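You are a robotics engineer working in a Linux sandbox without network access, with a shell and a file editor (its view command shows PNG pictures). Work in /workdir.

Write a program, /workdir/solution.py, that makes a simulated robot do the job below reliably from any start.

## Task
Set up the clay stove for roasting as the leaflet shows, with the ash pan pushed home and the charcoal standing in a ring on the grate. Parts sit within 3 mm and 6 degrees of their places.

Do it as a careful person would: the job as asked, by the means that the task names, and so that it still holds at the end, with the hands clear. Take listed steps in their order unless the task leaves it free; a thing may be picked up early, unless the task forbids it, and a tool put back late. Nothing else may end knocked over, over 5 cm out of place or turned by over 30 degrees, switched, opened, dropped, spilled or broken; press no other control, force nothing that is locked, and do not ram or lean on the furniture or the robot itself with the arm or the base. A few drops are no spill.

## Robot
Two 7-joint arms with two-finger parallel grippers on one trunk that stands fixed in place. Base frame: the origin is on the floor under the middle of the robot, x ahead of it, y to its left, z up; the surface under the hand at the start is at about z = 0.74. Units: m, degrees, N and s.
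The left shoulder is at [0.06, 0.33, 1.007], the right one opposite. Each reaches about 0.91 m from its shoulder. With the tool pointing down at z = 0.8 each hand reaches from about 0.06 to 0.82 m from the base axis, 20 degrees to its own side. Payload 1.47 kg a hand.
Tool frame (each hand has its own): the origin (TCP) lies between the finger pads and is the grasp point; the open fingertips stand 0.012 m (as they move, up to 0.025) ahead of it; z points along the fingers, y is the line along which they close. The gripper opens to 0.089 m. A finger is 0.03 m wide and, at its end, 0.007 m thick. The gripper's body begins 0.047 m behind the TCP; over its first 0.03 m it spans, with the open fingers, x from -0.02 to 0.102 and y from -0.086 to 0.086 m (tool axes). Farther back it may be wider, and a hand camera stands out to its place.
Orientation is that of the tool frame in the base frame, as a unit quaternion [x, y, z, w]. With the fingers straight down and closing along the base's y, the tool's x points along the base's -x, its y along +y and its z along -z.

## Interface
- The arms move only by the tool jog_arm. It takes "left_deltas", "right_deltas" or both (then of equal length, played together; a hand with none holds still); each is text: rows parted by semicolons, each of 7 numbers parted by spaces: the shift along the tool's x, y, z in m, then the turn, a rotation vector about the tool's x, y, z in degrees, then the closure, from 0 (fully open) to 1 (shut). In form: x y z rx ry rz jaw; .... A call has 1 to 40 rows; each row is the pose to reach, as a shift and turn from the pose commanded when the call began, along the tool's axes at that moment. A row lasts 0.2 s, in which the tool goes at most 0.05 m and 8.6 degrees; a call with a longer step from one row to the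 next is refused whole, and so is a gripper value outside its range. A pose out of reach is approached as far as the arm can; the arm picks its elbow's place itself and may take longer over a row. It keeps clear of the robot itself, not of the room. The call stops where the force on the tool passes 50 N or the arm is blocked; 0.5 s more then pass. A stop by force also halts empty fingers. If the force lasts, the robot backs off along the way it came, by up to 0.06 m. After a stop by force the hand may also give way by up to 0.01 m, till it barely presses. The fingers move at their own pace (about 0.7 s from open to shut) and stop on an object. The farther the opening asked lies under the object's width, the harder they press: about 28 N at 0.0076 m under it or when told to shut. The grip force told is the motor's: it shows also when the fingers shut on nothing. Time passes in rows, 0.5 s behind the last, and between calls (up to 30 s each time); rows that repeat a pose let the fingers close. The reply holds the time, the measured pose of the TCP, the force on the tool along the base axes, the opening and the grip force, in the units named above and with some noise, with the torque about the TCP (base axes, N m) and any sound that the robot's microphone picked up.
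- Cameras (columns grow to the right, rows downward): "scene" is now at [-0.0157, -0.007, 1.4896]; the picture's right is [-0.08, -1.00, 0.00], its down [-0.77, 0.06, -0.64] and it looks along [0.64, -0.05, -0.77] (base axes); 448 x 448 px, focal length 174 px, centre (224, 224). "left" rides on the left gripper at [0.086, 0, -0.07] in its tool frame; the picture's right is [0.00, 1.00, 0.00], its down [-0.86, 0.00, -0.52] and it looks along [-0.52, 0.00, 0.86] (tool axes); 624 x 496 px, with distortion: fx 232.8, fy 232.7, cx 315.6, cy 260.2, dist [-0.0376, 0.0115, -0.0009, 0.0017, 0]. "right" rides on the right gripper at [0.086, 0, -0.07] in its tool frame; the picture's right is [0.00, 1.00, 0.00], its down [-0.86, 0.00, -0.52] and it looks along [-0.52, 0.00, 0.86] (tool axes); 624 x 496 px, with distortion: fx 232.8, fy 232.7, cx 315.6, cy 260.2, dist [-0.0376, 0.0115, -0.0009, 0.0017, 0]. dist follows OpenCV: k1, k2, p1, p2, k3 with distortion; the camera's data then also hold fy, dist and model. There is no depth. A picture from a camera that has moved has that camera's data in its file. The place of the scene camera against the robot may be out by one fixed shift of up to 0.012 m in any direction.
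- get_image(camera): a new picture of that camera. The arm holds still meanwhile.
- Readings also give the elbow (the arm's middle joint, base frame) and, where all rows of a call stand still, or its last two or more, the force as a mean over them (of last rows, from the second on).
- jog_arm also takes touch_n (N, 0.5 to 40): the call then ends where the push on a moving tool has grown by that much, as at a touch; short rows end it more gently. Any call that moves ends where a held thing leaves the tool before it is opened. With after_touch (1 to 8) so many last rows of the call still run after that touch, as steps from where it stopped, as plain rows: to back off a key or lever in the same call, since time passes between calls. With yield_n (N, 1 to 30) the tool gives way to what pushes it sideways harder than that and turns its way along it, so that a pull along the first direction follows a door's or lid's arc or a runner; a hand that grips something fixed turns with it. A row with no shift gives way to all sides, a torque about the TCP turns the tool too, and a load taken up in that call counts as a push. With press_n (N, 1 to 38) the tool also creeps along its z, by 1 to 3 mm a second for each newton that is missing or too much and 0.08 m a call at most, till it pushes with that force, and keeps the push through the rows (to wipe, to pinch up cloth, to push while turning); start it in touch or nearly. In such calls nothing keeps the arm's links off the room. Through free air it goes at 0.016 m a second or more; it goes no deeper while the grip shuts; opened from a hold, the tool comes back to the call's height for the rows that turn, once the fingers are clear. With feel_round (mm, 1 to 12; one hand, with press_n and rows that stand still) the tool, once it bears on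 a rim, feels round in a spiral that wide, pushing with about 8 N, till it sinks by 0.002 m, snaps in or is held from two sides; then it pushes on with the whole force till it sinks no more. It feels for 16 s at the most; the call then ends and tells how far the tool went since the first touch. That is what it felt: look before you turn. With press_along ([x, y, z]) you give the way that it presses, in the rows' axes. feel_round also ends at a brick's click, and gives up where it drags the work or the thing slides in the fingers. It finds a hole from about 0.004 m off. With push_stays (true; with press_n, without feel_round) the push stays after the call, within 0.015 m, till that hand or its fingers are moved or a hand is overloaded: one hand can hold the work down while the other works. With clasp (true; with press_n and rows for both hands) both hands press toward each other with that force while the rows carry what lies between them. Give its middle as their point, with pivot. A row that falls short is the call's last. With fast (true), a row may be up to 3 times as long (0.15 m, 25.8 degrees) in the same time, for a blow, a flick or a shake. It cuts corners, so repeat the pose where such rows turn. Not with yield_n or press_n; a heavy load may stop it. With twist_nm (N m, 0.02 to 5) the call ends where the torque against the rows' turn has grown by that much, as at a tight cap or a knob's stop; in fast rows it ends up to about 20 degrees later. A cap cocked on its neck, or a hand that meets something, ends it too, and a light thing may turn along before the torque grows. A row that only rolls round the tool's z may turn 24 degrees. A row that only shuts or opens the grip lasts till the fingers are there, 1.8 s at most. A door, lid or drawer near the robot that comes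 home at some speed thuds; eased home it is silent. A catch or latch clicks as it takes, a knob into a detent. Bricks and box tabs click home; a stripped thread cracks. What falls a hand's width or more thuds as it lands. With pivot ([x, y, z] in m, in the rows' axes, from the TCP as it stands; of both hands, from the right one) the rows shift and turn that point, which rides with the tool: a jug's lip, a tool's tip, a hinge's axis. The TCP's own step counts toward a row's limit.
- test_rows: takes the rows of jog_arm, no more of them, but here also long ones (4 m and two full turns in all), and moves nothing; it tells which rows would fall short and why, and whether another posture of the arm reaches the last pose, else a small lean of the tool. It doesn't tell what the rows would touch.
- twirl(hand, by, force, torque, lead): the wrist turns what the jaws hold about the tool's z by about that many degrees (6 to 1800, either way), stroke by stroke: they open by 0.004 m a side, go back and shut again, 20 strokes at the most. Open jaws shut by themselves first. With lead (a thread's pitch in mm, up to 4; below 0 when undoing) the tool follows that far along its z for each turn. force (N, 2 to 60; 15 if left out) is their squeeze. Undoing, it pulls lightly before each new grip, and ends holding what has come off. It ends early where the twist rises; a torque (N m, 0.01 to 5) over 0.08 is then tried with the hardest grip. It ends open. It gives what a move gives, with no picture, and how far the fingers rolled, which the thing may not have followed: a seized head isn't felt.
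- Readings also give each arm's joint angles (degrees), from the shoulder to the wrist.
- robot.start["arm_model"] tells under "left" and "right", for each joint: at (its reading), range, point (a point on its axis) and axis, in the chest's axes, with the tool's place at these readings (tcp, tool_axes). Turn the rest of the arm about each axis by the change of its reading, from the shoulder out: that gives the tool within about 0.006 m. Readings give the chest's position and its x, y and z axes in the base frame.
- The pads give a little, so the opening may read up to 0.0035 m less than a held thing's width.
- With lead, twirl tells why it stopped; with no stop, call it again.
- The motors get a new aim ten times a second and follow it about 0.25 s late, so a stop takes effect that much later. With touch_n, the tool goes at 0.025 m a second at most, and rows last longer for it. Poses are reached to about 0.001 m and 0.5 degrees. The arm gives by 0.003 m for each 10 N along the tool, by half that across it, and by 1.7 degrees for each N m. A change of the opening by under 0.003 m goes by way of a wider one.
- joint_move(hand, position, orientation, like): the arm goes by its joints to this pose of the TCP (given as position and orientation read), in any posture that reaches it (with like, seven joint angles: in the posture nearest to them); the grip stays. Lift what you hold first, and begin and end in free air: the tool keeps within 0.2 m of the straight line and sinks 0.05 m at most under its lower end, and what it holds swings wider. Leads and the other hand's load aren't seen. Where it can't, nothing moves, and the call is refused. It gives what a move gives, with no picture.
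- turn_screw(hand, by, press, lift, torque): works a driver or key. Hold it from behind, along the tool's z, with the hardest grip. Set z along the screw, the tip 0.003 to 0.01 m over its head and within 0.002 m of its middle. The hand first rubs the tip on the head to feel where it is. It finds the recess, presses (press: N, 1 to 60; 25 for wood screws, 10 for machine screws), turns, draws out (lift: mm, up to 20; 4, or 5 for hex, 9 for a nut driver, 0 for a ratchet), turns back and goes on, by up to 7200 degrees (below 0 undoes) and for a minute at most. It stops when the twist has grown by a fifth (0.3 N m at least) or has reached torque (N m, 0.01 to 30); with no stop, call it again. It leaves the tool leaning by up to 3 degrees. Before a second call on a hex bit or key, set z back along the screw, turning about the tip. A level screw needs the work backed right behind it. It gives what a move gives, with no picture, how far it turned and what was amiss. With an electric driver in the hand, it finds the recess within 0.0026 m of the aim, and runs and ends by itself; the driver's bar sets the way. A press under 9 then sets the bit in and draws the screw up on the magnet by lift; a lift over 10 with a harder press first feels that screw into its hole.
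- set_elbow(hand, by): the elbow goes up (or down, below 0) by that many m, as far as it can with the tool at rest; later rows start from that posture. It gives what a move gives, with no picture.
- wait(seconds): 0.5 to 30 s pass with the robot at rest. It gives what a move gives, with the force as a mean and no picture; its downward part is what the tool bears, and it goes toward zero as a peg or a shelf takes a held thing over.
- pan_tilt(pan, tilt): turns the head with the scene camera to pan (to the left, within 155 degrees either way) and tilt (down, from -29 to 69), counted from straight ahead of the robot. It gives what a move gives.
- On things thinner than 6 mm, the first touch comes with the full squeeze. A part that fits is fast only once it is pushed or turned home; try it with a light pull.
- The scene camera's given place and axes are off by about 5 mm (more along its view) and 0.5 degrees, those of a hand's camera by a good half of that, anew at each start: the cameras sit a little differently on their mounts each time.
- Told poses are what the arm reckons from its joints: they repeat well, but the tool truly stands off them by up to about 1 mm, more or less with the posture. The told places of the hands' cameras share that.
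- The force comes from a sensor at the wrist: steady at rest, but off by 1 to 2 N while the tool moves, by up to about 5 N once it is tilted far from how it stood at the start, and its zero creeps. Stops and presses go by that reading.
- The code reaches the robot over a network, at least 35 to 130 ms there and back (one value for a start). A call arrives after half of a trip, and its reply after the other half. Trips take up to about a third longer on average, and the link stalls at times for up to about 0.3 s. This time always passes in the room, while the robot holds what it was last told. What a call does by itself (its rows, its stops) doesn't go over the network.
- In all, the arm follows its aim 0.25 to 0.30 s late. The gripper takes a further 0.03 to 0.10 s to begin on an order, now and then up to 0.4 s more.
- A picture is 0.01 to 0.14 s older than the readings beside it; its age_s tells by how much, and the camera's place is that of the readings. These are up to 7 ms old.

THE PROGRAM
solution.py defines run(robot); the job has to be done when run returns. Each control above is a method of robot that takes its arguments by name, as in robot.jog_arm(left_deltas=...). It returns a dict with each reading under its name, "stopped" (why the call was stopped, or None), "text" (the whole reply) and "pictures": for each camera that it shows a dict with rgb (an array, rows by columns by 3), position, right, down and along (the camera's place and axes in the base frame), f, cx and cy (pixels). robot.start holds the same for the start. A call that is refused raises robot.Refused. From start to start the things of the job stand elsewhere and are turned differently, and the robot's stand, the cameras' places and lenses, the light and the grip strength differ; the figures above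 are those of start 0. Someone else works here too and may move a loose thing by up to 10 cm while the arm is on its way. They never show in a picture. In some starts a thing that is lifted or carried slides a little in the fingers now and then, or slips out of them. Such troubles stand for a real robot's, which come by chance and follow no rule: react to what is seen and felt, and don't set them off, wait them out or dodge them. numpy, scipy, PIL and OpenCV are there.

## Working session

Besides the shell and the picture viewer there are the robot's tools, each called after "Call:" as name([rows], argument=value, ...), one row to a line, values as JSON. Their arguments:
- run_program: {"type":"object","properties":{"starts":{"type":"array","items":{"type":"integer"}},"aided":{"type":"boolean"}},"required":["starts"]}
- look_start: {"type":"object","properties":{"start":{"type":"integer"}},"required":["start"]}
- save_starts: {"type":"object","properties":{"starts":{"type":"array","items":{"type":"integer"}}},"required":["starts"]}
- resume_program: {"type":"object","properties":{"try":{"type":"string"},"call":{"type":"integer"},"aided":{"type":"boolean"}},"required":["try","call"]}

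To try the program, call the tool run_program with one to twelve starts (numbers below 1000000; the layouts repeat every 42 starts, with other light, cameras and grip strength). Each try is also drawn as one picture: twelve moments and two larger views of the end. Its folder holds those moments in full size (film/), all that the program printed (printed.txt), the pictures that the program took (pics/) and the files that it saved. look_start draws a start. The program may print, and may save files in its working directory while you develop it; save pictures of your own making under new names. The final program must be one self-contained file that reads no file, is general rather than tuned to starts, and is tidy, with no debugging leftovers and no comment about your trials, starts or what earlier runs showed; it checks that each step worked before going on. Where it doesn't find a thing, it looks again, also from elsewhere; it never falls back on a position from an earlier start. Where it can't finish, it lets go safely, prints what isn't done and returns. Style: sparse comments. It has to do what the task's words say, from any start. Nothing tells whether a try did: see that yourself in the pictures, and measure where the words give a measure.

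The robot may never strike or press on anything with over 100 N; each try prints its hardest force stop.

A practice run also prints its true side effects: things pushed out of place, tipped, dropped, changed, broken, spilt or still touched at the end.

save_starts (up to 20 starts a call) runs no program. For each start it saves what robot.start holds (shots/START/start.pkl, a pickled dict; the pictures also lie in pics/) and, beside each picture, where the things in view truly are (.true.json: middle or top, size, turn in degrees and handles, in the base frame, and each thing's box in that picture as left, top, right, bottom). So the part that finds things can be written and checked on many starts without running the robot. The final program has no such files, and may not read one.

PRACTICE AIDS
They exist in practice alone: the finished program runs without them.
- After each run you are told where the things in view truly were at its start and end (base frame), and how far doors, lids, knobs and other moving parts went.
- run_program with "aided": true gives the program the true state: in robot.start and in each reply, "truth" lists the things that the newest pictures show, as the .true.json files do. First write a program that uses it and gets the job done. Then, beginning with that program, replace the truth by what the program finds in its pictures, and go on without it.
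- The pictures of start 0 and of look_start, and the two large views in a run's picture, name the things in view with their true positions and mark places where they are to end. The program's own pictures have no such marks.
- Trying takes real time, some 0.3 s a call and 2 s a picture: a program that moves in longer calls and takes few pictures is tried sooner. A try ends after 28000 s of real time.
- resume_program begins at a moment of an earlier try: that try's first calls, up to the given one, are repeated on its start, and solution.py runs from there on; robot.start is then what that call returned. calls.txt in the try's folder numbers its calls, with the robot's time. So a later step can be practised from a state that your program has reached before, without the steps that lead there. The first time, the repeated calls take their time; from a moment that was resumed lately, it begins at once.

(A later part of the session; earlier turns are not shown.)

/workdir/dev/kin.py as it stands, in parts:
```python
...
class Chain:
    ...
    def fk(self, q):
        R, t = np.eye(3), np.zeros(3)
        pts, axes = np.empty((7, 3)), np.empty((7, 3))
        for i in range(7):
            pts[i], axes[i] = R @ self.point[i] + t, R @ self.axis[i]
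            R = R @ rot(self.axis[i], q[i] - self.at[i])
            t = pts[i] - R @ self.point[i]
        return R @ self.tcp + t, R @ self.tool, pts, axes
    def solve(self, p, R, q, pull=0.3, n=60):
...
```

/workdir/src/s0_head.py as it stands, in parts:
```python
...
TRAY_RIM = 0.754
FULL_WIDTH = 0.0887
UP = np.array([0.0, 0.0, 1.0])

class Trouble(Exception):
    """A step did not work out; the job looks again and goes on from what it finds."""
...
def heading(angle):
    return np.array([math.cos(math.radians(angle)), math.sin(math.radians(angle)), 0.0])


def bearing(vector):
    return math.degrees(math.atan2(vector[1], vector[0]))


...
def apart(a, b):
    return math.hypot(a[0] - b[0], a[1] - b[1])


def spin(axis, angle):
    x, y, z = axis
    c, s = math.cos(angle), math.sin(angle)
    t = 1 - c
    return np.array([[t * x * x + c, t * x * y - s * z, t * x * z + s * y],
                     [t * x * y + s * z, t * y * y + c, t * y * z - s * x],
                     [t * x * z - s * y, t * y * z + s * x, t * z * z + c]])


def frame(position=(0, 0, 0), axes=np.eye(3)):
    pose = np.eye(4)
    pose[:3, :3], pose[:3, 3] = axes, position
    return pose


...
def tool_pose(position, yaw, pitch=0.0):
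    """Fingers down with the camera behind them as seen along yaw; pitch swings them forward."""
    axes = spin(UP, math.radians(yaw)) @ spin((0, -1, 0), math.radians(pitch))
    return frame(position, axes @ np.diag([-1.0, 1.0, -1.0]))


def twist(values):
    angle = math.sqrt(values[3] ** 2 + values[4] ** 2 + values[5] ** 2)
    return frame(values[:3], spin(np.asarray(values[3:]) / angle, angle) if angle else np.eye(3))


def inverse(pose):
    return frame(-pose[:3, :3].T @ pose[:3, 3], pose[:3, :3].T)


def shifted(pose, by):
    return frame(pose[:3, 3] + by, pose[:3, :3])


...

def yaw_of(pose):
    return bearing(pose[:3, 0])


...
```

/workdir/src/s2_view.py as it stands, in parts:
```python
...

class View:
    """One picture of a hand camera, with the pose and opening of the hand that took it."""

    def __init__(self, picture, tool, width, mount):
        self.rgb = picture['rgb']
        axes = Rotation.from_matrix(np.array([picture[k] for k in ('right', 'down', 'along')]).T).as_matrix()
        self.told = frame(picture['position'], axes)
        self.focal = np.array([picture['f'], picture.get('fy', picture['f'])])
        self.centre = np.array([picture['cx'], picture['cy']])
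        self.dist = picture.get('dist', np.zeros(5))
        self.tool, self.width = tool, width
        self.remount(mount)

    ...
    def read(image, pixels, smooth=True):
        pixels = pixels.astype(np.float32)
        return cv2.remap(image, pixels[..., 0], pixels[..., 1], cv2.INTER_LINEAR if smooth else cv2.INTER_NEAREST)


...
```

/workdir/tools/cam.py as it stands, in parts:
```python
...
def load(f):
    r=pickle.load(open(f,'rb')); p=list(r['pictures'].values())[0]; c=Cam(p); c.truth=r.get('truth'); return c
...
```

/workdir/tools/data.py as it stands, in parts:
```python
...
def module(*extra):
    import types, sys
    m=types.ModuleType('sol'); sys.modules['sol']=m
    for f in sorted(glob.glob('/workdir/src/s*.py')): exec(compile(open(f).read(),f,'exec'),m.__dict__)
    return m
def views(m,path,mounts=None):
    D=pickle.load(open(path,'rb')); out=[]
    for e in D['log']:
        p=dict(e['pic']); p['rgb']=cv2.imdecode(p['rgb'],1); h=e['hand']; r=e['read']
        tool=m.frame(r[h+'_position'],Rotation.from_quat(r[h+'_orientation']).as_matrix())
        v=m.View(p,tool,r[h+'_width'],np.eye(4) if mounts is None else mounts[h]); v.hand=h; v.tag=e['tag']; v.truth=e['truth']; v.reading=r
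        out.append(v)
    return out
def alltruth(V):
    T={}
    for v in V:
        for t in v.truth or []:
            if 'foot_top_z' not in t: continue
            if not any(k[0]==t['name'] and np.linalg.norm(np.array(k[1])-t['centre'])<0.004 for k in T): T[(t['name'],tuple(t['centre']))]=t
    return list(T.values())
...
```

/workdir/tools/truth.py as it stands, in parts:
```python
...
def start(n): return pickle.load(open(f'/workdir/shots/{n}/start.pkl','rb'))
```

View /workdir/v/a.png

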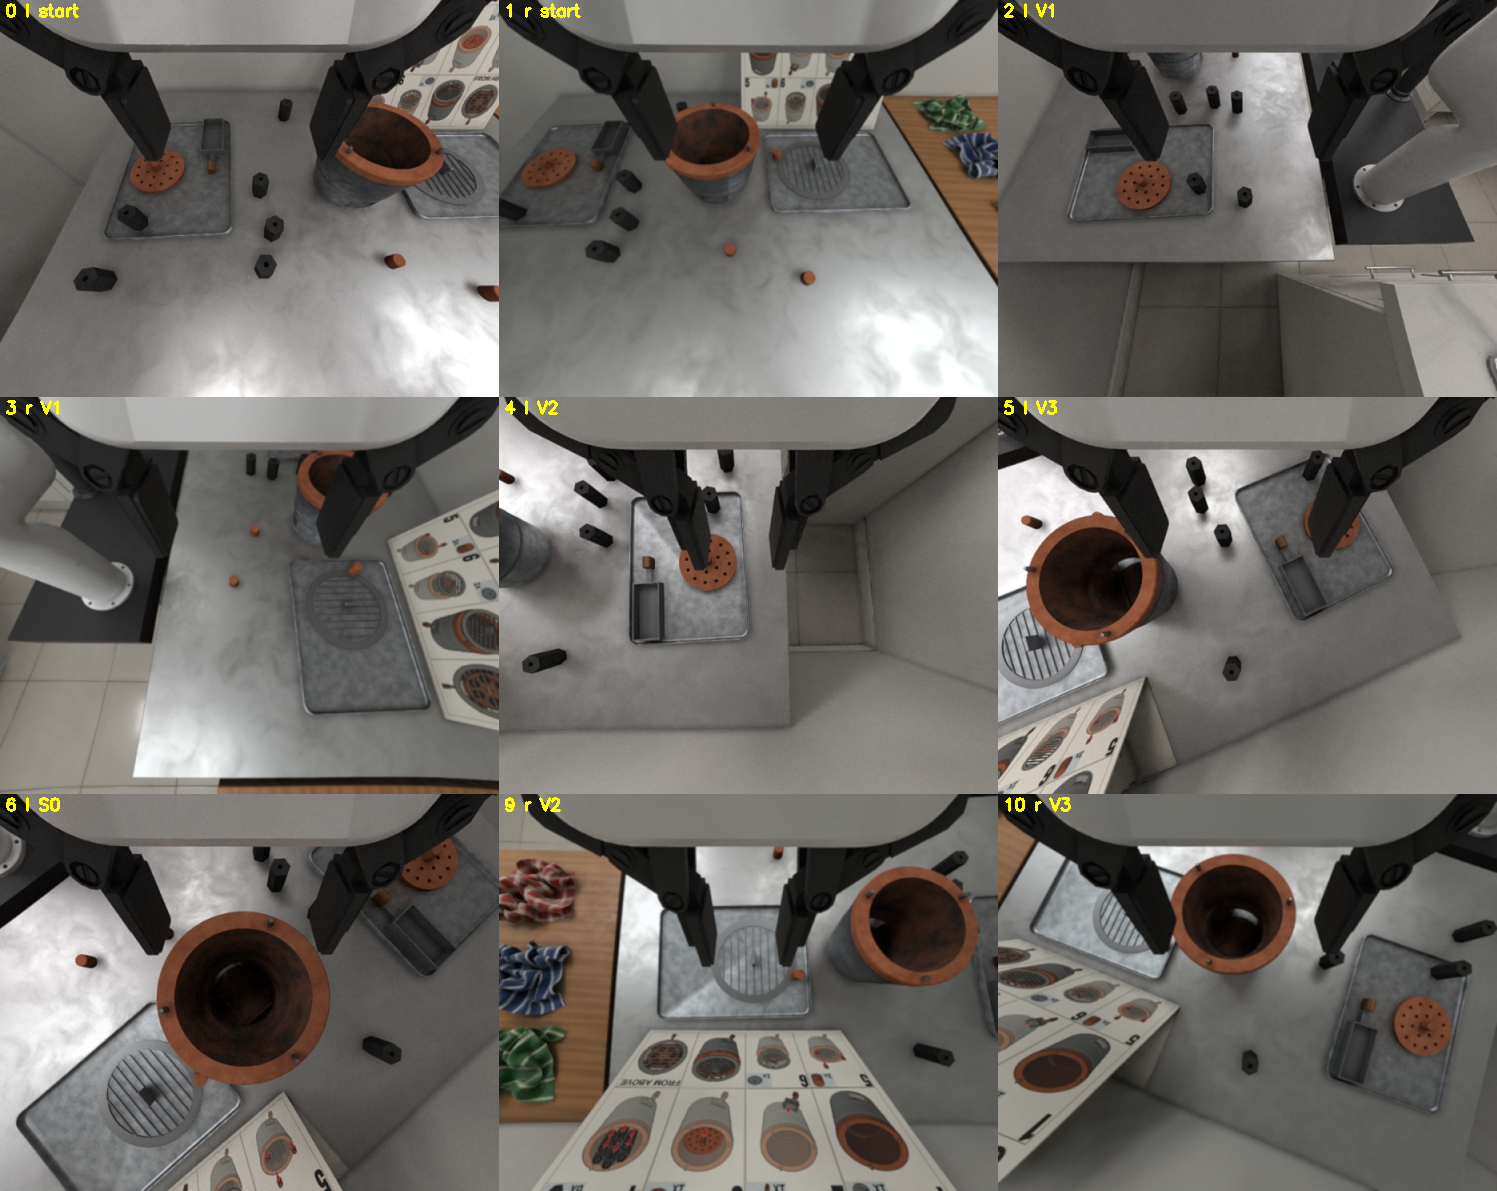

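```bash
cd /workdir && cat tools/truth.py; python - <<'E'
import pickle,numpy as np,json,glob
np.set_printoptions(precision=4,suppress=True,linewidth=150)
s=pickle.load(open('shots/0/start.pkl','rb'))
print([k for k in s])
for h in('left','right'):
    m=s['arm_model'][h]
    for i in range(7): print(m['at'][i],m['range'][i],m['point'][i],m['axis'][i])
    print(m['tcp'])
    P=np.array(m['point']); print(np.linalg.norm(np.diff(P,axis=0),axis=1),np.linalg.norm(P[5]-m['tcp']))
E
python - <<'E'
import sys; sys.path.insert(0,'/workdir/tools')
import json,glob,numpy as np,pickle
L={}
for k in range(42):
    T={}
    for f in glob.glob(f'/workdir/shots/{k}/**/*.true.json',recursive=True):
        d=json.load(open(f)); d=d if isinstance(d,list) else d.get('things',d)
        for t in d:
            if 'foot_top_z' in t: T[(t['name'],tuple(t['centre']))]=t
    L[k]=list(T.values())
    n=lambda s:[t for t in L[k] if t['name']==s]
    f=lambda s:' '.join(f"{t['centre'][0]:.2f},{t['centre'][1]:.2f},{t['yaw']:.0f},{t['foot_top_z'][0]*1000-740:.0f}" for t in n(s))
    print(k,len(n('charcoal briquette')),len(n('pot rest')),'S',f('clay stove'),'L',f('stove leaflet'),'P',f('ash pan'),'G',f('clay grate'),'R',f('round grill'))
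pickle.dump(L,open('/workdir/dev/layouts.pkl','wb'))
E
```

```text
import json,pickle,os
def truth(n):
    out={}
    for c in ['scene','left','right']:
        d=json.load(open(f'/workdir/shots/{n}/pics/000_{c}.true.json'))
        for t in d['things']:
            out[(t['name'],tuple(t['centre']))]=t
    return list(out.values())
def start(n): return pickle.load(open(f'/workdir/shots/{n}/start.pkl','rb'))
['stopped', 'text', 'time_s', 'left_position', 'left_orientation', 'left_wrist_force', 'left_moment', 'left_width', 'left_finger_force', 'left_joint angles', 'left_elbow', 'right_position', 'right_orientation', 'right_wrist_force', 'right_moment', 'right_width', 'right_finger_force', 'right_joint angles', 'right_elbow', 'chest position', 'chest axes', 'head pan, tilt', 'pictures', 'arm_model']
47.8 [-175.0, 175.0] [0.06, 0.33, 0.0] [0.0, 0.0, -1.0]
-23.49 [-116.0, 118.0] [0.06, 0.33, 0.0] [0.7408, 0.6717, 0.0]
-12.55 [-175.0, 175.0] [-0.0184, 0.4165, 0.2687] [0.2677, -0.2953, -0.9171]
116.77 [-3.0, 181.0] [0.0216, 0.3894, 0.2891] [0.5893, 0.8033, -0.0866]
-4.99 [-175.0, 175.0] [0.3041, 0.188, 0.3437] [-0.8012, 0.5948, 0.0657]
86.25 [-95.0, 178.0] [0.3041, 0.188, 0.3437] [0.5961, 0.8029, 0.0003]
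-143.38 [-175.0, 175.0] [0.3651, 0.1427, 0.2467] [0.0001, -0.0004, 1.0]
[0.365, 0.1428, 0.0969]
[0.     0.293  0.0524 0.3512 0.     0.1232] 0.2581900269181597
61.49 [-175.0, 175.0] [0.06, -0.33, 0.0] [0.0, 0.0, 1.0]
-23.74 [-116.0, 118.0] [0.06, -0.33, 0.0] [-0.8788, 0.4772, 0.0]
-22.23 [-175.0, 175.0] [0.0037, -0.4336, 0.2682] [-0.1921, -0.3537, 0.9154]
110.47 [-3.0, 181.0] [0.0424, -0.404, 0.2878] [-0.6481, 0.7462, 0.1523]
-8.69 [-175.0, 175.0] [0.3079, -0.1911, 0.3743] [0.7576, 0.6521, 0.029]
91.75 [-95.0, 178.0] [0.3079, -0.1911, 0.3743] [-0.6524, 0.7579, 0.0013]
-139.26 [-175.0, 175.0] [0.3653, -0.1415, 0.2772] [-0.002, 0.0, -1.0]
[0.365, -0.1415, 0.1274]
[0.     0.293  0.0525 0.3511 0.     0.1232] 0.2582250568786848
0 6 3 S 0.62,-0.08,-90,0 L  P 0.67,0.13,-93,5 G 0.69,0.26,-93,5 R 0.64,-0.42,63,5
1 6 3 S 0.74,-0.05,-165,0 L  P 0.69,0.14,-90,5 G 0.71,0.27,-90,5 R 0.64,-0.47,-23,5
2 6 3 S 0.66,-0.01,-17,0 L  P 0.85,-0.01,16,0 G 0.72,0.34,-87,5 R 0.71,-0.37,-88,5
3 6 3 S 0.65,-0.04,91,0 L  P 0.68,0.14,-90,5 G 0.70,0.27,-90,5 R 0.67,-0.42,-90,5
4 6 3 S 0.61,-0.13,-90,0 L  P 0.72,0.20,-87,5 G 0.64,0.32,-67,5 R 0.64,-0.38,1,5
5 5 3 S 0.61,0.31,-178,0 L  P 0.73,0.55,-90,5 G 0.75,0.67,-90,5 R 0.64,-0.01,-9,5
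6 6 3 S 0.65,-0.06,5,0 L  P 0.78,0.16,-104,0 G 0.65,0.35,116,5 R 0.67,-0.33,-90,5
7 6 3 S 0.63,0.02,1,0 L  P 0.73,0.23,-83,5 G 0.74,0.36,-83,5 R 0.66,-0.32,-90,5
8 6 3 S 0.55,0.04,-58,0 L  P 0.88,0.13,-59,0 G 0.77,0.35,39,5 R 0.70,-0.26,2,5
9 6 3 S 0.71,0.04,100,0 L  P 0.69,0.24,-90,5 G 0.62,0.35,-85,5 R 0.64,-0.35,-88,5
10 6 2 S 0.50,0.05,-7,0 L  P 0.71,0.27,-94,5 G 0.71,0.41,31,5 R 0.58,-0.30,-20,5
11 6 3 S 0.65,0.07,23,0 L  P 0.71,0.36,-95,5 G 0.74,0.49,-95,5 R 0.68,-0.21,-179,5
12 6 3 S 0.63,-0.10,-90,0 L  P 0.62,0.05,-98,0 G 0.71,0.23,73,5 R 0.67,-0.41,89,5
13 6 3 S 0.57,-0.05,-180,0 L  P 0.80,-0.01,104,0 G 0.74,0.32,180,5 R 0.70,-0.37,-92,5
14 5 3 S 0.57,-0.02,-54,0 L  P 0.69,0.19,-90,5 G 0.71,0.34,-150,5 R 0.64,-0.35,88,5
15 6 3 S 0.74,0.17,82,0 L  P 0.53,0.04,-9,0 G 0.71,0.47,-90,5 R 0.64,-0.19,11,5
16 6 3 S 0.67,0.05,-174,0 L  P 0.69,0.34,-90,5 G 0.71,0.47,-90,5 R 0.63,-0.26,-86,5
17 6 3 S 0.47,-0.09,84,0 L  P 0.74,0.19,-90,5 G 0.74,0.33,-27,5 R 0.70,-0.37,110,5
18 6 3 S 0.57,-0.08,84,0 L  P 0.62,0.18,-98,5 G 0.73,0.33,-177,5 R 0.62,-0.39,115,5
19 6 3 S 0.67,-0.05,12,0 L  P 0.75,0.19,76,5 G 0.77,0.33,-89,5 R 0.72,-0.38,-90,5
20 6 3 S 0.70,0.10,77,0 L  P 0.69,0.29,-90,5 G 0.69,0.42,175,5 R 0.67,-0.28,-90,5
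21 6 3 S 0.62,0.01,-91,0 L  P 0.69,0.24,-90,5 G 0.71,0.37,-90,5 R 0.65,-0.31,-90,5
22 6 3 S 0.69,0.12,165,0 L  P 0.74,0.34,-90,5 G 0.63,0.48,-116,5 R 0.72,-0.23,-90,5
23 6 3 S 0.62,0.10,-93,0 L  P 0.69,0.34,-90,5 G 0.68,0.48,17,5 R 0.67,-0.23,-90,5
24 6 3 S 0.41,-0.04,-22,0 L  P 0.88,0.07,77,0 G 0.76,0.26,82,5 R 0.69,-0.39,-93,5
25 5 3 S 0.56,0.04,-95,0 L  P 0.42,0.37,-178,0 G 0.72,0.44,133,5 R 0.63,-0.20,-88,5
26 6 3 S 0.45,-0.09,-86,0 L  P 0.84,0.04,95,0 G 0.68,0.28,24,5 R 0.55,-0.49,-135,5
27 6 3 S 0.61,0.04,-92,0 L  P 0.70,0.22,-90,5 G 0.71,0.35,-90,5 R 0.56,-0.36,96,5
28 6 3 S 0.63,0.08,-92,0 L  P 0.72,0.32,-92,5 G 0.75,0.45,-92,5 R 0.67,-0.28,-90,5
29 6 3 S 0.62,0.09,171,0 L  P 0.69,0.28,-91,5 G 0.72,0.41,-91,5 R 0.60,-0.28,173,5
30 5 3 S 0.63,0.00,-90,0 L  P 0.62,0.25,91,5 G 0.69,0.37,180,5 R 0.64,-0.37,-99,5
31 6 3 S 0.65,-0.07,2,0 L  P 0.70,0.12,-88,5 G 0.71,0.25,-88,5 R 0.65,-0.42,66,5
32 6 3 S 0.63,-0.06,-90,0 L  P 0.69,0.24,-90,5 G 0.71,0.37,-90,5 R 0.66,-0.31,-89,5
33 6 3 S 0.56,0.11,-2,0 L  P 0.69,0.29,-90,5 G 0.71,0.42,-90,5 R 0.62,-0.22,-169,5
34 6 3 S 0.73,-0.06,-170,0 L  P 0.73,0.19,-79,5 G 0.72,0.32,-79,5 R 0.58,-0.44,14,5
35 6 3 S 0.49,0.06,2,0 L  P 0.77,0.05,-106,0 G 0.72,0.41,-85,5 R 0.65,-0.35,-95,5
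36 6 3 S 0.65,-0.14,-13,0 L  P 0.69,0.14,-90,5 G 0.71,0.27,-90,5 R 0.65,-0.40,69,5
37 6 3 S 0.70,-0.03,-86,0 L  P 0.76,0.17,-95,5 G 0.79,0.30,-95,5 R 0.71,-0.38,-89,5
38 6 3 S 0.76,-0.04,83,0 L  P 0.70,0.14,-86,5 G 0.71,0.27,-90,5 R 0.66,-0.44,-90,5
39 6 3 S 0.67,0.06,-176,0 L  P 0.69,0.24,-90,5 G 0.71,0.37,-90,5 R 0.63,-0.34,-7,5
40 6 3 S 0.65,0.02,-95,0 L  P 0.74,0.19,-90,5 G 0.64,0.32,7,5 R 0.72,-0.38,-90,5
41 6 3 S 0.61,0.05,-94,0 L  P 0.82,0.11,162,0 G 0.73,0.38,-15,5 R 0.70,-0.29,-91,5
```

```bash
cd /workdir && cat dev/base.py dev/base2.py | head -90; python - <<'E'
import sys; sys.path.insert(0,'tools')
from data import *
m=module()
for k in (44,46,47,50,55,57,60,66,68,75,80,83):
    V=views(m,f'runs/010_start{k}/log.pkl'); T=alltruth(V)
    f=lambda s:' '.join(f"{t['centre'][0]:.3f},{t['centre'][1]:.3f},{t['yaw']:.0f}" for t in T if t['name']==s)
    print(k,'L',f('stove leaflet'),'GT',f('grill tray'),'CT',f('charcoal tray'),sorted({round(v.width,3) for v in V}),{t['name'] for v in V for t in v.truth}-{'clay stove','ash pan','clay grate','charcoal briquette','pot rest','round grill','charcoal tray','grill tray','stove leaflet'})
E
```

```text
import math, pickle, time
import numpy as np, cv2
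from scipy.spatial.transform import Rotation as Rot

CAM_AT = np.array([0.086, 0.0, -0.07])

def down(yaw=0.0, pitch=0.0, roll=0.0):
    """yaw about base z; pitch swings the fingers away from the camera side"""
    R0 = np.diag([-1.0, 1.0, -1.0])
    return (Rot.from_euler('z', yaw, degrees=True) * Rot.from_euler('y', -pitch, degrees=True)* Rot.from_euler('x', roll, degrees=True)).as_matrix() @ R0

class Bot:
    def __init__(s, robot):
        s.r = robot; s.last = robot.start; s.jaw = {'left': 0.0, 'right': 0.0}; s.n = 0
    def pose(s, h):
        return np.array(s.last[h + '_position']), Rot.from_quat(s.last[h + '_orientation']).as_matrix()
    def rows(s, h, way, step=0.045, turn=8.0):
        p0, R0 = s.pose(h); out = []; p, R = p0, R0
        for q, Q in way:
            q = np.array(q, float)
            rv = Rot.from_matrix(R.T @ Q).as_rotvec()
            n = max(1, math.ceil(np.linalg.norm(q - p) / step), math.ceil(np.degrees(np.linalg.norm(rv)) / turn))
            for i in range(1, n + 1):
                pi = p + (q - p) * i / n; Ri = R @ Rot.from_rotvec(rv * i / n).as_matrix()
                out.append([*(R0.T @ (pi - p0)), *Rot.from_matrix(R0.T @ Ri).as_rotvec(degrees=True), s.jaw[h]])
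            p, R = q, Q
        return out
    def txt(s, rows): return '; '.join(' '.join(f'{v:.5f}' for v in r) for r in rows)
    def go(s, h, p, R=None, step=0.045, turn=8.0, **kw):
        if R is None: R = s.pose(h)[1]
        for _ in range(4):
            rows = s.rows(h, [(p, R)], step, turn)
            s.last = s.r.jog_arm(**{h + '_deltas': s.txt(rows[:40])}, **kw)
            if len(rows) <= 40 or s.last['stopped']: break
        q, Q = s.pose(h)
        print(h, 'go', np.round(p, 4), 'err mm', np.round((q - p) * 1000, 1), 'deg', round(np.degrees(Rot.from_matrix(Q.T @ R).magnitude()), 2), s.last['stopped'], s.last[h + '_wrist_force'], s.last[h+'_joint angles'], s.last['time_s'])
        return s.last
    def grip(s, h, c):
        s.jaw[h] = c
        s.last = s.r.jog_arm(**{h + '_deltas': f'0 0 0 0 0 0 {c}'})
        print(h,'grip',c,s.last[h+'_width'],s.last[h+'_finger_force'],s.last[h + '_wrist_force'])
        return s.last
    def pic(s, cam, name=None):
        r = s.r.get_image(camera=cam)
        p = r['pictures'][cam]
        s.n += 1
        pickle.dump(r, open(f'shot_{s.n:03d}_{name or cam}.pkl', 'wb'))
        return p
    def cam_to(s, h, c, R):
        return s.go(h, np.array(c) - R @ CAM_AT, R)
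class Bot2(Bot):
    def __init__(s, robot):
        super().__init__(robot)
        if 'arm_model' in robot.start:
            s.ch = {h: Chain(robot.start, h) for h in ('left', 'right')}
    def jm(s, h, p, R):
        q, e = s.ch[h].ik(p, R)
        t0=s.last['time_s']
        try:
            s.last = s.r.joint_move(hand=h, position=[float(v) for v in p], orientation=[float(v) for v in Rot.from_matrix(R).as_quat()], like=[float(v) for v in np.degrees(q)])
        except s.r.Refused as ex:
            print('REFUSED', ex, np.round(p,3), np.round(np.degrees(q)), e); return None
        P, Q = s.pose(h)
        print(h, 'jm', np.round(p, 4), 'err mm', np.round((P - p) * 1000, 1), 'deg', round(np.degrees(Rot.from_matrix(Q.T @ R).magnitude()), 2), s.last['stopped'], s.last[h + '_wrist_force'], np.round(np.degrees(q)), round(e,4), s.last[h+'_joint angles'], round(s.last['time_s']-t0,1))
        return s.last
44 L 0.949,-0.359,-89 GT 0.668,-0.372,-88 CT 0.672,0.275,-90 [0.04, 0.088, 0.089] set()
46 L 0.895,-0.400,-90 GT 0.642,-0.427,1 CT 0.644,0.276,-87 [0.008, 0.04, 0.041, 0.088, 0.089] set()
47 L 0.892,0.043,-90 GT 0.604,-0.018,-92 CT 0.662,0.629,-90 [0.008, 0.04, 0.088, 0.089] {'green napkin', 'red napkin', 'blue napkin'}
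50 L 0.945,-0.250,-90 GT 0.672,-0.275,-90 CT 0.672,0.375,-90 [0.009, 0.01, 0.04, 0.089] set()
55 L 0.945,-0.350,-90 GT 0.656,-0.365,-92 CT 0.672,0.275,-90 [0.009, 0.039, 0.04, 0.088, 0.089] set()
57 L 0.894,-0.181,-90 GT 0.606,-0.216,-91 CT 0.622,0.425,-90 [0.04, 0.089] {'red napkin', 'blue napkin'}
60 L 0.895,-0.350,-90 GT 0.615,-0.409,-90 CT 0.638,0.266,-88 [0.008, 0.009, 0.04, 0.088, 0.089] set()
66 L 0.945,-0.352,-92 GT 0.645,-0.386,-93 CT 0.672,0.275,-90 [0.009, 0.01, 0.04, 0.088, 0.089] set()
68 L 0.895,-0.400,-90 GT 0.601,-0.469,-84 CT 0.622,0.225,-90 [0.009, 0.04, 0.088, 0.089] set()
75 L 0.895,-0.250,-90 GT 0.614,-0.236,-92 CT 0.622,0.375,-90 [0.008, 0.04, 0.088, 0.089] set()
80 L 0.895,-0.400,-90 GT 0.619,-0.437,-90 CT 0.622,0.225,-90 [0.04, 0.089] set()
83 L 0.945,-0.250,-90 GT 0.659,-0.293,-91 CT 0.700,0.358,-88 [0.008, 0.009, 0.04, 0.088, 0.089] set()
```

```bash
cd /workdir && cat > src/s1_arm.py <<'E'


# ---------------------------------------------------------------- arms

Posture = namedtuple('Posture', 'joints wrist forearm stretch')


class Arm:
    """One arm: what it can reach, its moves, and the pose it was last told to take."""

    UPPER, FORE, WRIST, OFFSET = 0.2977, 0.3512, 0.2468, 0.076

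    def __init__(self, robot, name):
        self.robot, self.name = robot, name
        self.side = 1 if name == 'left' else -1
        self.shoulder = np.add(robot.start['chest position'], robot.start['arm_model'][name]['point'][0])
        self.note(robot.start)
        self.pose, self.opening = self.measured, FULL_WIDTH
        self.mount, self.seats = np.eye(4), []

    def note(self, reply):
        axes = Rotation.from_quat(reply[f'{self.name}_orientation']).as_matrix()
        self.measured = frame(reply[f'{self.name}_position'], axes)
        self.width = reply[f'{self.name}_width']
        self.roll = reply[f'{self.name}_joint angles'][6]
        return reply['stopped']

    def posture(self, pose):
        """The elbow-up posture that takes the tool to pose, or None."""
        x, z = pose[:3, 0], pose[:3, 2]
        flange = pose[:3, 3] - self.WRIST * z - self.shoulder
        forearm = heading(bearing(flange))
        for _ in range(4):
            out = unit(forearm - (forearm @ z) * z)
            wrist = flange - self.OFFSET * out
            stretch = math.sqrt(wrist @ wrist)
            cosine = (stretch ** 2 - self.UPPER ** 2 - self.FORE ** 2) / (2 * self.UPPER * self.FORE)
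            bend = math.acos(max(-1, min(1, cosine)))
            lean = math.acos(wrist[2] / stretch) - math.atan2(self.FORE * math.sin(bend), self.UPPER + self.FORE * math.cos(bend))
            swing, lean, bend = bearing(wrist), math.degrees(lean) - 10.16, math.degrees(bend) + 22.9
            slope = math.radians(lean + bend)
            forearm = heading(swing) * math.sin(slope) + UP * math.cos(slope)
        hinge, level = unit(cross(forearm, z)), heading(swing + 90)
        turn = math.degrees(math.atan2(cross(level, hinge) @ forearm, level @ hinge))
        nod = math.degrees(math.acos(max(-1, min(1, forearm @ z))))
        roll = math.degrees(math.atan2(cross(out, x) @ z, out @ x))
        if stretch > 0.64 or bend > 168 or not 15 < nod < 150 or abs(turn) > 100 or abs(roll) > 170:
            return None
        return Posture(np.array([-self.side * swing, lean, 0, bend, -self.side * turn, nod, -self.side * roll]),
                       wrist + self.shoulder, forearm, stretch)

    def raised(self, pose):
        """The pose at travelling height over this one, drawn in as far as the reach demands."""
        inward = -heading(bearing(pose[:3, 3] - self.shoulder))
        for back in np.arange(0, 0.13, 0.015):
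            high = shifted(pose, inward * back + UP * max(0, TRAVEL - pose[2, 3]))
            posture = self.posture(high)
            if posture and posture.stretch < 0.63:
                return high
        return None

    def travel(self, pose):
        posture = self.posture(pose)
        if posture is None:
            raise Trouble(f'the {self.name} hand cannot reach there')
        try:
            reply = self.robot.joint_move(hand=self.name, position=pose[:3, 3].tolist(), like=posture.joints.tolist(),
                                          orientation=Rotation.from_matrix(pose[:3, :3]).as_quat().tolist())
        except self.robot.Refused as refusal:
            raise Trouble(f'the {self.name} arm has no way there') from refusal
        self.arrive(pose, self.note(reply))

    def arrive(self, pose, stopped):
        if stopped or np.linalg.norm(self.measured[:3, 3] - pose[:3, 3]) > 0.012:
            self.pose = self.measured
            raise Trouble(f'the {self.name} arm stopped short: {stopped}')
        self.pose = pose

    def jog(self, poses, **options):
        """Plays poses as rows from the commanded one and tells why it stopped, if it did."""
        rows = []
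        for pose in poses:
            step = inverse(self.pose) @ pose
            turn = Rotation.from_matrix(step[:3, :3]).as_rotvec(degrees=True)
            rows.append(' '.join(f'{value:.5f}' for value in (*step[:3, 3], *turn, 1 - self.opening / FULL_WIDTH)))
        try:
            return self.note(self.robot.jog_arm(**{f'{self.name}_deltas': '; '.join(rows)}, **options))
        except self.robot.Refused as refusal:
            raise Trouble(f'a move of the {self.name} arm was refused') from refusal

    def slide(self, *stations, pace=0.04):
        """Straight moves through the stations."""
        self.follow([pose for start, end in zip((self.pose,) + stations, stations) for pose in between(start, end, pace)])

    def follow(self, poses):
        for first in range(0, len(poses), 40):
            rows = poses[first:first + 40]
            self.arrive(rows[-1], self.jog(rows))

    def probe(self, pose, force, pace=0.01):
        """A slow straight move that ends at a touch; tells whether there was one."""
        start, way = self.pose, pose[:3, 3] - self.pose[:3, 3]
        stopped = self.jog(between(start, pose, max(pace, np.linalg.norm(way) / 39)), touch_n=force)
        if not stopped or "row's line" not in stopped:
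            self.arrive(pose, stopped)
            return False
        self.pose = blend(start, pose, (self.measured[:3, 3] - start[:3, 3]) @ way / (way @ way))
        return True

    def grip(self, opening):
        self.opening = min(opening, FULL_WIDTH)
        self.jog([self.pose])

    def look(self, picture=None):
        picture = picture or self.robot.get_image(camera=self.name)['pictures'][self.name]
        told = camera_pose(picture)
        self.seats.append(inverse(self.measured) @ told)
        seat = np.median(self.seats, 0)
        seat = frame(seat[:3, 3], Rotation.from_matrix(seat[:3, :3]).as_matrix())
        return View(picture, told @ inverse(seat), self.width, self.mount)
E
python - <<'E'
import re
p='/workdir/src/s0_head.py'; s=open(p).read()
s=s.replace("import math\n","import math\nfrom collections import namedtuple\n")
s=s.replace("FULL_WIDTH = 0.0887\n","TRAVEL = 1.025\nFULL_WIDTH = 0.0887\n")
s=s.replace('''def spin(axis, angle):''','''def unit(vector):
    return vector / (math.sqrt(vector @ vector) + 1e-12)


def cross(a, b):
    return np.array([a[1] * b[2] - a[2] * b[1], a[2] * b[0] - a[0] * b[2], a[0] * b[1] - a[1] * b[0]])


def spin(axis, angle):''')
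s=s.replace('''def yaw_of(pose):''','''def blend(start, end, share):
    turn = Rotation.from_matrix(start[:3, :3].T @ end[:3, :3]).as_rotvec()
    return shifted(start @ twist(np.r_[0, 0, 0, share * turn]), share * (end[:3, 3] - start[:3, 3]))


def between(start, end, pace):
    """Poses from start to end, at most pace and 7 degrees apart."""
    turn = Rotation.from_matrix(start[:3, :3].T @ end[:3, :3]).magnitude()
    count = max(1, math.ceil(np.linalg.norm(end[:3, 3] - start[:3, 3]) / pace), math.ceil(math.degrees(turn) / 7))
    return [blend(start, end, step / count) for step in range(1, count + 1)]


def yaw_of(pose):''')
open(p,'w').write(s)
p='/workdir/src/s2_view.py'; s=open(p).read()
s=s.replace('''class View:''','''def camera_pose(picture):
    axes = np.array([picture[key] for key in ('right', 'down', 'along')]).T
    return frame(picture['position'], Rotation.from_matrix(axes).as_matrix())


class View:''')
s=s.replace('''        axes = Rotation.from_matrix(np.array([picture[k] for k in ('right', 'down', 'along')]).T).as_matrix()
        self.told = frame(picture['position'], axes)
''','''        self.told = camera_pose(picture)
''')
open(p,'w').write(s)
E
cat > /tmp/t1.py <<'E'
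import sys; sys.path.insert(0,'/workdir/tools')
from data import *
import math,time,types
m=module(); Rot=Rotation
exec(open('/workdir/dev/kin.py').read())
st=pickle.load(open('/workdir/shots/0/start.pkl','rb'))
rb=types.SimpleNamespace(start=st)
rng=np.random.default_rng(0)
for h in('left','right'):
    a=m.Arm(rb,h); c=Chain(st,h); E=[]; t=0
    for i in range(2000):
        P=m.tool_pose([rng.uniform(.25,.9),rng.uniform(-.6,.6),rng.uniform(.76,1.1)],rng.uniform(0,360),rng.uniform(-60,60))
        t0=time.time(); q=a.posture(P); t+=time.time()-t0
        if q is None: continue
        p,R,_,_=c.fk(np.radians(q.joints)); E.append((np.linalg.norm(p-P[:3,3])*1000,np.degrees(Rot.from_matrix(R.T@P[:3,:3]).magnitude()),*q.joints))
    E=np.array(E); print(h,len(E),np.percentile(E[:,0],[50,90,99,100]).round(1),np.percentile(E[:,1],[50,90,99,100]).round(2),t/2000,E[:,2:].min(0).round(),E[:,2:].max(0).round())
E
python /tmp/t1.py
```

```text
left 823 [  0.2   1.3  24.9 151.8] [8.0000e-02 1.0400e+00 1.8880e+01 1.7244e+02] 5.514812469482422e-05 [ -75.  -71.    0.   42.  -97.   15. -170.] [ 89.  73.   0. 167.  93. 142. 170.]
right 758 [1.000e-01 1.500e+00 1.790e+01 1.389e+02] [8.0000e-02 1.0800e+00 1.3450e+01 1.3196e+02] 5.160784721374512e-05 [ -74.  -63.    0.   42.  -99.   16. -170.] [ 85.  76.   0. 168.  93. 136. 169.]
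```

```bash
cd /workdir && sed -i 's/for _ in range(4):\n            out/X/' src/s1_arm.py && python - <<'E'
p='/workdir/src/s1_arm.py'; s=open(p).read()
s=s.replace("for _ in range(4):\n            out","for _ in range(6):\n            out")
s=s.replace("if stretch > 0.64 or bend > 168 or not 15 < nod < 150 or abs(turn) > 100 or abs(roll) > 170:","if stretch > 0.64 or bend > 168 or not 15 < nod < 150 or abs(turn) > 100 or abs(roll) > 170 or abs(out @ hinge) > 0.03 or out @ forearm < 0:")
open(p,'w').write(s)
E
python /tmp/t1.py
cat >> /tmp/t1.py <<'E'
a=m.Arm(rb,'left')
for z in(.78,.86,.92,1.025):
  for pitch in (0,15,30,45,60):
    ok=[r for r in np.arange(.15,1,.005) if a.posture(m.tool_pose([.06+r,.33,z],20,pitch))]
    print(z,pitch,np.round([min(ok),max(ok)],3) if ok else None,end=' | ')
  print()
E
python /tmp/t1.py | tail -4
```

```text
left 798 [0.1 0.2 1.4 2.3] [0.01 0.07 1.08 1.66] 0.00010706090927124023 [ -75.  -70.    0.   42.  -97.   16. -170.] [ 89.  73.   0. 167.  86. 142. 170.]
right 740 [0.1 0.2 1.3 2.3] [0.01 0.08 0.95 1.71] 0.00010526299476623535 [ -74.  -62.    0.   42. -100.   16. -170.] [ 85.  68.   0. 168.  93. 136. 169.]
0.78 0 [0.28  0.715] | 0.78 15 [0.505 0.77 ] | 0.78 30 [0.7   0.815] | 0.78 45 [0.845 0.845] | 0.78 60 None | 
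0.86 0 [0.255 0.705] | 0.86 15 [0.32  0.765] | 0.86 30 [0.62 0.82] | 0.86 45 [0.815 0.855] | 0.86 60 None | 
0.92 0 [0.2   0.695] | 0.92 15 [0.285 0.755] | 0.92 30 [0.485 0.815] | 0.92 45 [0.775 0.855] | 0.92 60 None | 
1.025 0 [0.15  0.655] | 1.025 15 [0.215 0.725] | 1.025 30 [0.28 0.79] | 1.025 45 [0.34 0.84] | 1.025 60 [0.375 0.87 ] | 
```

```bash
cd /workdir && python - <<'E'
p='/workdir/src/s1_arm.py'; s=open(p).read()
a=s.index("    def posture(self, pose):"); b=s.index("    def raised(self")
s=s[:a]+'''    def posture(self, pose):
        """Roughly the elbow-up posture that takes the tool to pose, or None if it is out of reach."""
        x, z = pose[:3, 0], pose[:3, 2]
        flange = pose[:3, 3] - self.WRIST * z - self.shoulder
        out = unit(flange - (flange @ z) * z)
        wrist = flange - self.OFFSET * out
        stretch = math.sqrt(wrist @ wrist)
        roll = math.degrees(math.atan2(cross(out, x) @ z, out @ x))
        if not 0.19 < stretch < 0.64 or abs(roll) > 168:
            return None
        bend = math.acos((stretch ** 2 - self.UPPER ** 2 - self.FORE ** 2) / (2 * self.UPPER * self.FORE))
        rise = math.atan2(self.FORE * math.sin(bend), self.UPPER + self.FORE * math.cos(bend))
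        lean = math.acos(wrist[2] / stretch) - rise - 0.177
        nod = math.acos(wrist @ z / stretch) - (bend - rise + 0.222)
        joints = np.r_[-self.side * bearing(wrist), np.degrees([lean, 0, bend + 0.4, 0, nod]), -self.side * roll]
        return Posture(joints, wrist + self.shoulder, z * math.cos(nod) + out * math.sin(nod), stretch)

'''+s[b:]
open(p,'w').write(s)
E
cat > /tmp/t1.py <<'E'
import sys; sys.path.insert(0,'/workdir/tools')
from data import *
import math,time,types
m=module(); Rot=Rotation
exec(open('/workdir/dev/kin.py').read())
st=pickle.load(open('/workdir/shots/0/start.pkl','rb'))
rb=types.SimpleNamespace(start=st)
rng=np.random.default_rng(0)
np.set_printoptions(suppress=True,linewidth=160)
for h in('left','right'):
    a=m.Arm(rb,h); c=Chain(st,h); E=[]; t=0
    for i in range(1000):
        P=m.tool_pose([rng.uniform(.28,.9),rng.uniform(-.3,.6)*a.side,rng.uniform(.76,1.1)],rng.uniform(0,360),rng.uniform(-45,45))
        t0=time.time(); q=a.posture(P); t+=time.time()-t0
        if q is None: continue
        j,e=c.solve(P[:3,3],P[:3,:3],np.radians(q.joints),pull=0)
        E.append((e*1000,*(np.degrees(j)-q.joints),np.linalg.norm(c.fk(j)[2][5]-q.wrist)*1000,*q.joints))
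    E=np.array(E); print(h,len(E),t/1000); print(np.percentile(abs(E[:,:9]),[50,90,99,100],axis=0).round(1)); print(E[:,9:].min(0).round(),E[:,9:].max(0).round())
a=m.Arm(rb,'left')
for z in(.78,.86,.92,1.025):
  for pitch in (-30,0,15,30,45,60):
    ok=[r for r in np.arange(.15,1,.005) if a.posture(m.tool_pose([.06+r,.33,z],20,pitch))]
    print(z,pitch,np.round([min(ok),max(ok)],3) if ok else None,end=' | ')
  print()
E
python /tmp/t1.py
```

```text
left 560 3.7622928619384764e-05
[[ 0.   3.1  0.1  3.7  0.3 11.9  0.8  8.5 11.2]
 [ 0.2 14.6  1.7 18.2  1.9 34.7  7.7 26.6 35. ]
 [ 0.4 36.   5.6 44.3  4.5 55.7 15.5 40.1 52.1]
 [19.7 85.1 26.3 90.   8.7 82.4 24.8 60.7 76.8]]
[ -72.  -53.    0.   43.    0.  -33. -168.] [ 85.  67.   0. 169.   0. 127. 167.]
right 565 3.364706039428711e-05
[[ 0.   3.3  0.1  4.2  0.3 11.8  0.7  8.2 10.9]
 [ 0.2 15.2  1.7 18.   1.8 33.1  6.5 24.7 32.6]
 [ 0.4 48.   9.1 50.2  4.5 54.4 16.9 41.7 54.1]
 [ 3.9 85.6 11.9 85.7  6.8 73.2 26.7 51.3 65.8]]
[ -80.  -65.    0.   42.    0.  -20. -168.] [ 78.  67.   0. 170.   0. 125. 167.]
0.78 -30 [0.15  0.585] | 0.78 0 [0.265 0.715] | 0.78 15 [0.325 0.77 ] | 0.78 30 [0.37 0.82] | 0.78 45 [0.385 0.85 ] | 0.78 60 [0.39  0.865] | 
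0.86 -30 [0.15 0.58] | 0.86 0 [0.24  0.705] | 0.86 15 [0.31  0.765] | 0.86 30 [0.37 0.82] | 0.86 45 [0.41  0.855] | 0.86 60 [0.425 0.875] | 
0.92 -30 [0.15  0.565] | 0.92 0 [0.18  0.695] | 0.92 15 [0.27  0.755] | 0.92 30 [0.35  0.815] | 0.92 45 [0.405 0.855] | 0.92 60 [0.435 0.88 ] | 
1.025 -30 [0.15 0.53] | 1.025 0 [0.15  0.655] | 1.025 15 [0.15  0.725] | 1.025 30 [0.15 0.79] | 1.025 45 [0.34 0.84] | 1.025 60 [0.41  0.875] | 
```

```bash
cd /workdir && cat /tmp/t7.py; ls runs; ls runs/009_start0 | tr '\n' ' '
```

```text
import sys; sys.path.insert(0,'/workdir/tools')
from data import *
from scipy.spatial import cKDTree
m=module(); np.set_printoptions(precision=2,suppress=True,linewidth=180)
from math import *
P=m.polygon
S={}
for f in sorted(glob.glob('/workdir/runs/010*/log.pkl'))[::2]:
    V=calibrated(m,f)
    for v in V: v.colours=v.colours.astype(np.float32); v.grain; v.free; v.rgb=v.rgb[:,:,:1].copy()
    for t in alltruth(V):
        if t['tilt']==0: S.setdefault(t['name'],[]).extend((v,tpose(m,t)) for v in V if m.apart(v.eye,t['centre'])<0.3)
def tune(name,fn,p,reaches=(3,2,2),S=S):
    p=np.array(p,float)/1000
    for reach in reaches:
        A=np.eye(len(p))/.004**2; b=np.zeros(len(p)); sh=[]
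        for v,T in S[name][:150]:
            eye=m.carried(m.inverse(T),v.eye); e=fn(eye,*p)
            pts,px,n,w=m.find_edges(v,e,T,reach,v.free)
            if len(w)<4: continue
            def r(q):
                _,a,nn,_=m.spread(v,fn(eye,*q),T,0.7)
                i=cKDTree(np.c_[a,3*nn]).query(np.c_[px,3*n])[1]; return np.sum((a[i]-px)*nn[i],1)
            r0=r(p); J=np.array([(r(p+2e-4*np.eye(len(p))[j])-r0)/2e-4 for j in range(len(p))]).T
            wt=w/(1+(r0/(reach/2))**2)**2*(abs(J).max(1)<5000); A+=J.T@(J*wt[:,None]); b+=J.T@(wt*r0); sh.append(np.mean(np.minimum(2*w,1)*(abs(r0)<1.2)))
        p-=np.linalg.solve(A,b)
    print(name,p*1000,'share',np.round(np.percentile(sh,[10,50,90]),2),flush=True)
tune('clay stove',lambda e,r,z:m.loop(P(r,72),z,m.DARK),[77.5,150])
tune('clay stove',lambda e,r,z0,z1:m.prism(P(r,72),z0,z1,e,m.CLAY),[98.5,130,148],(5,3,2,2))
tune('clay stove',lambda e,r,rp,z1:np.vstack([m.prism(P(rp,12,0,r*m.heading(a)[:2]),.15,z1,e,m.PLAIN) for a in(90,210,330)]),[87.5,4,162])
tune('charcoal briquette',lambda e,r,z0,z1:m.prism(P(r,6,30),z0,z1,e,m.DARK),[18,0,55])
tune('charcoal briquette',lambda e,r,z:m.loop(P(r,12),z,m.DARK),[4.5,55],(2,2))
tune('pot rest',lambda e,r,z0,z1:m.prism(P(r,24),z0,z1,e,m.CLAY),[12.3,0,24])
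tune('clay grate',lambda e,r,z0,z1:m.prism(P(r,48),z0,z1,e,m.CLAY),[64,0,12])
tune('clay grate',lambda e,r,a,b,z:np.vstack([m.loop(P(r,10,0,c),z,m.DARK) for c in np.vstack([P(a,6),P(b,12)])]),[3.7,24,47,12],(2,2))
tune('ash pan',lambda e,x,y0,y1,z:m.loop(m.rectangle(-x,x,y0,y1),z,m.DARK),[25.2,-28.4,85.8,26])
tune('ash pan',lambda e,x,y0,y1,z0,z1:m.prism(m.rectangle(-x,x,y0,y1),z0,z1,e,m.CLAY),[9,-89,-62,6,24],(3,3,2,2))
tune('round grill',lambda e,r,z:m.loop(P(r,72),z,m.EITHER),[98,3])
tune('round grill',lambda e,r,z:m.loop(P(r,72),z,m.EITHER),[78,3])
tune('charcoal tray',lambda e,x,y,z:m.loop(m.rectangle(-x,x,-y,y),z,m.DARK),[129,168,14],(4,3,2))
002_start1
005_start0
006_start0
007_start0
008_start1
008_start10
008_start11
008_start12
008_start13
008_start14
008_start2
008_start3
008_start6
008_start7
008_start8
008_start9
009_start0
010_start44
010_start46
010_start47
010_start50
010_start55
010_start57
010_start60
010_start66
010_start68
010_start75
010_start80
010_start83
calls.txt film film.png pics printed.txt shot_001_panheld.pkl shot_002_pandoor.pkl shot_003_pandoor2.pkl shot_004_panhalf.pkl shot_005_panfree.pkl shot_006_pantilt.pkl shot_007_panhome.pkl shot_008_panhome2.pkl shot_009_panhome3.pkl shot_010_grateseated.pkl shot_011_briqlook.pkl shot_012_briqheld.pkl shot_013_briqlow.pkl shot_014_briqdone.pkl shot_015_briqlook.pkl shot_016_briqheld.pkl shot_017_briqlow.pkl shot_018_briqdone.pkl shot_019_briqlook.pkl shot_020_briqheld.pkl shot_021_briqlow.pkl shot_022_briqdone.pkl shot_023_briqlook.pkl shot_024_briqheld.pkl shot_025_briqlow.pkl shot_026_briqdone.pkl shot_027_ring.pkl shot_028_ring.pkl shot_029_ring.pkl shot_030_restlook.pkl shot_031_restheld.pkl shot_032_restdone.pkl shot_033_restlook.pkl shot_034_restheld.pkl shot_035_restdone.pkl shot_036_restlook.pkl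 shot_037_restheld.pkl shot_038_restdone.pkl shot_039_grillhigh.pkl shot_040_grilllook.pkl shot_041_grillheld.pkl shot_042_grilllow.pkl shot_043_grilldone.pkl shot_044_grilldone2.pkl solution.py 
```

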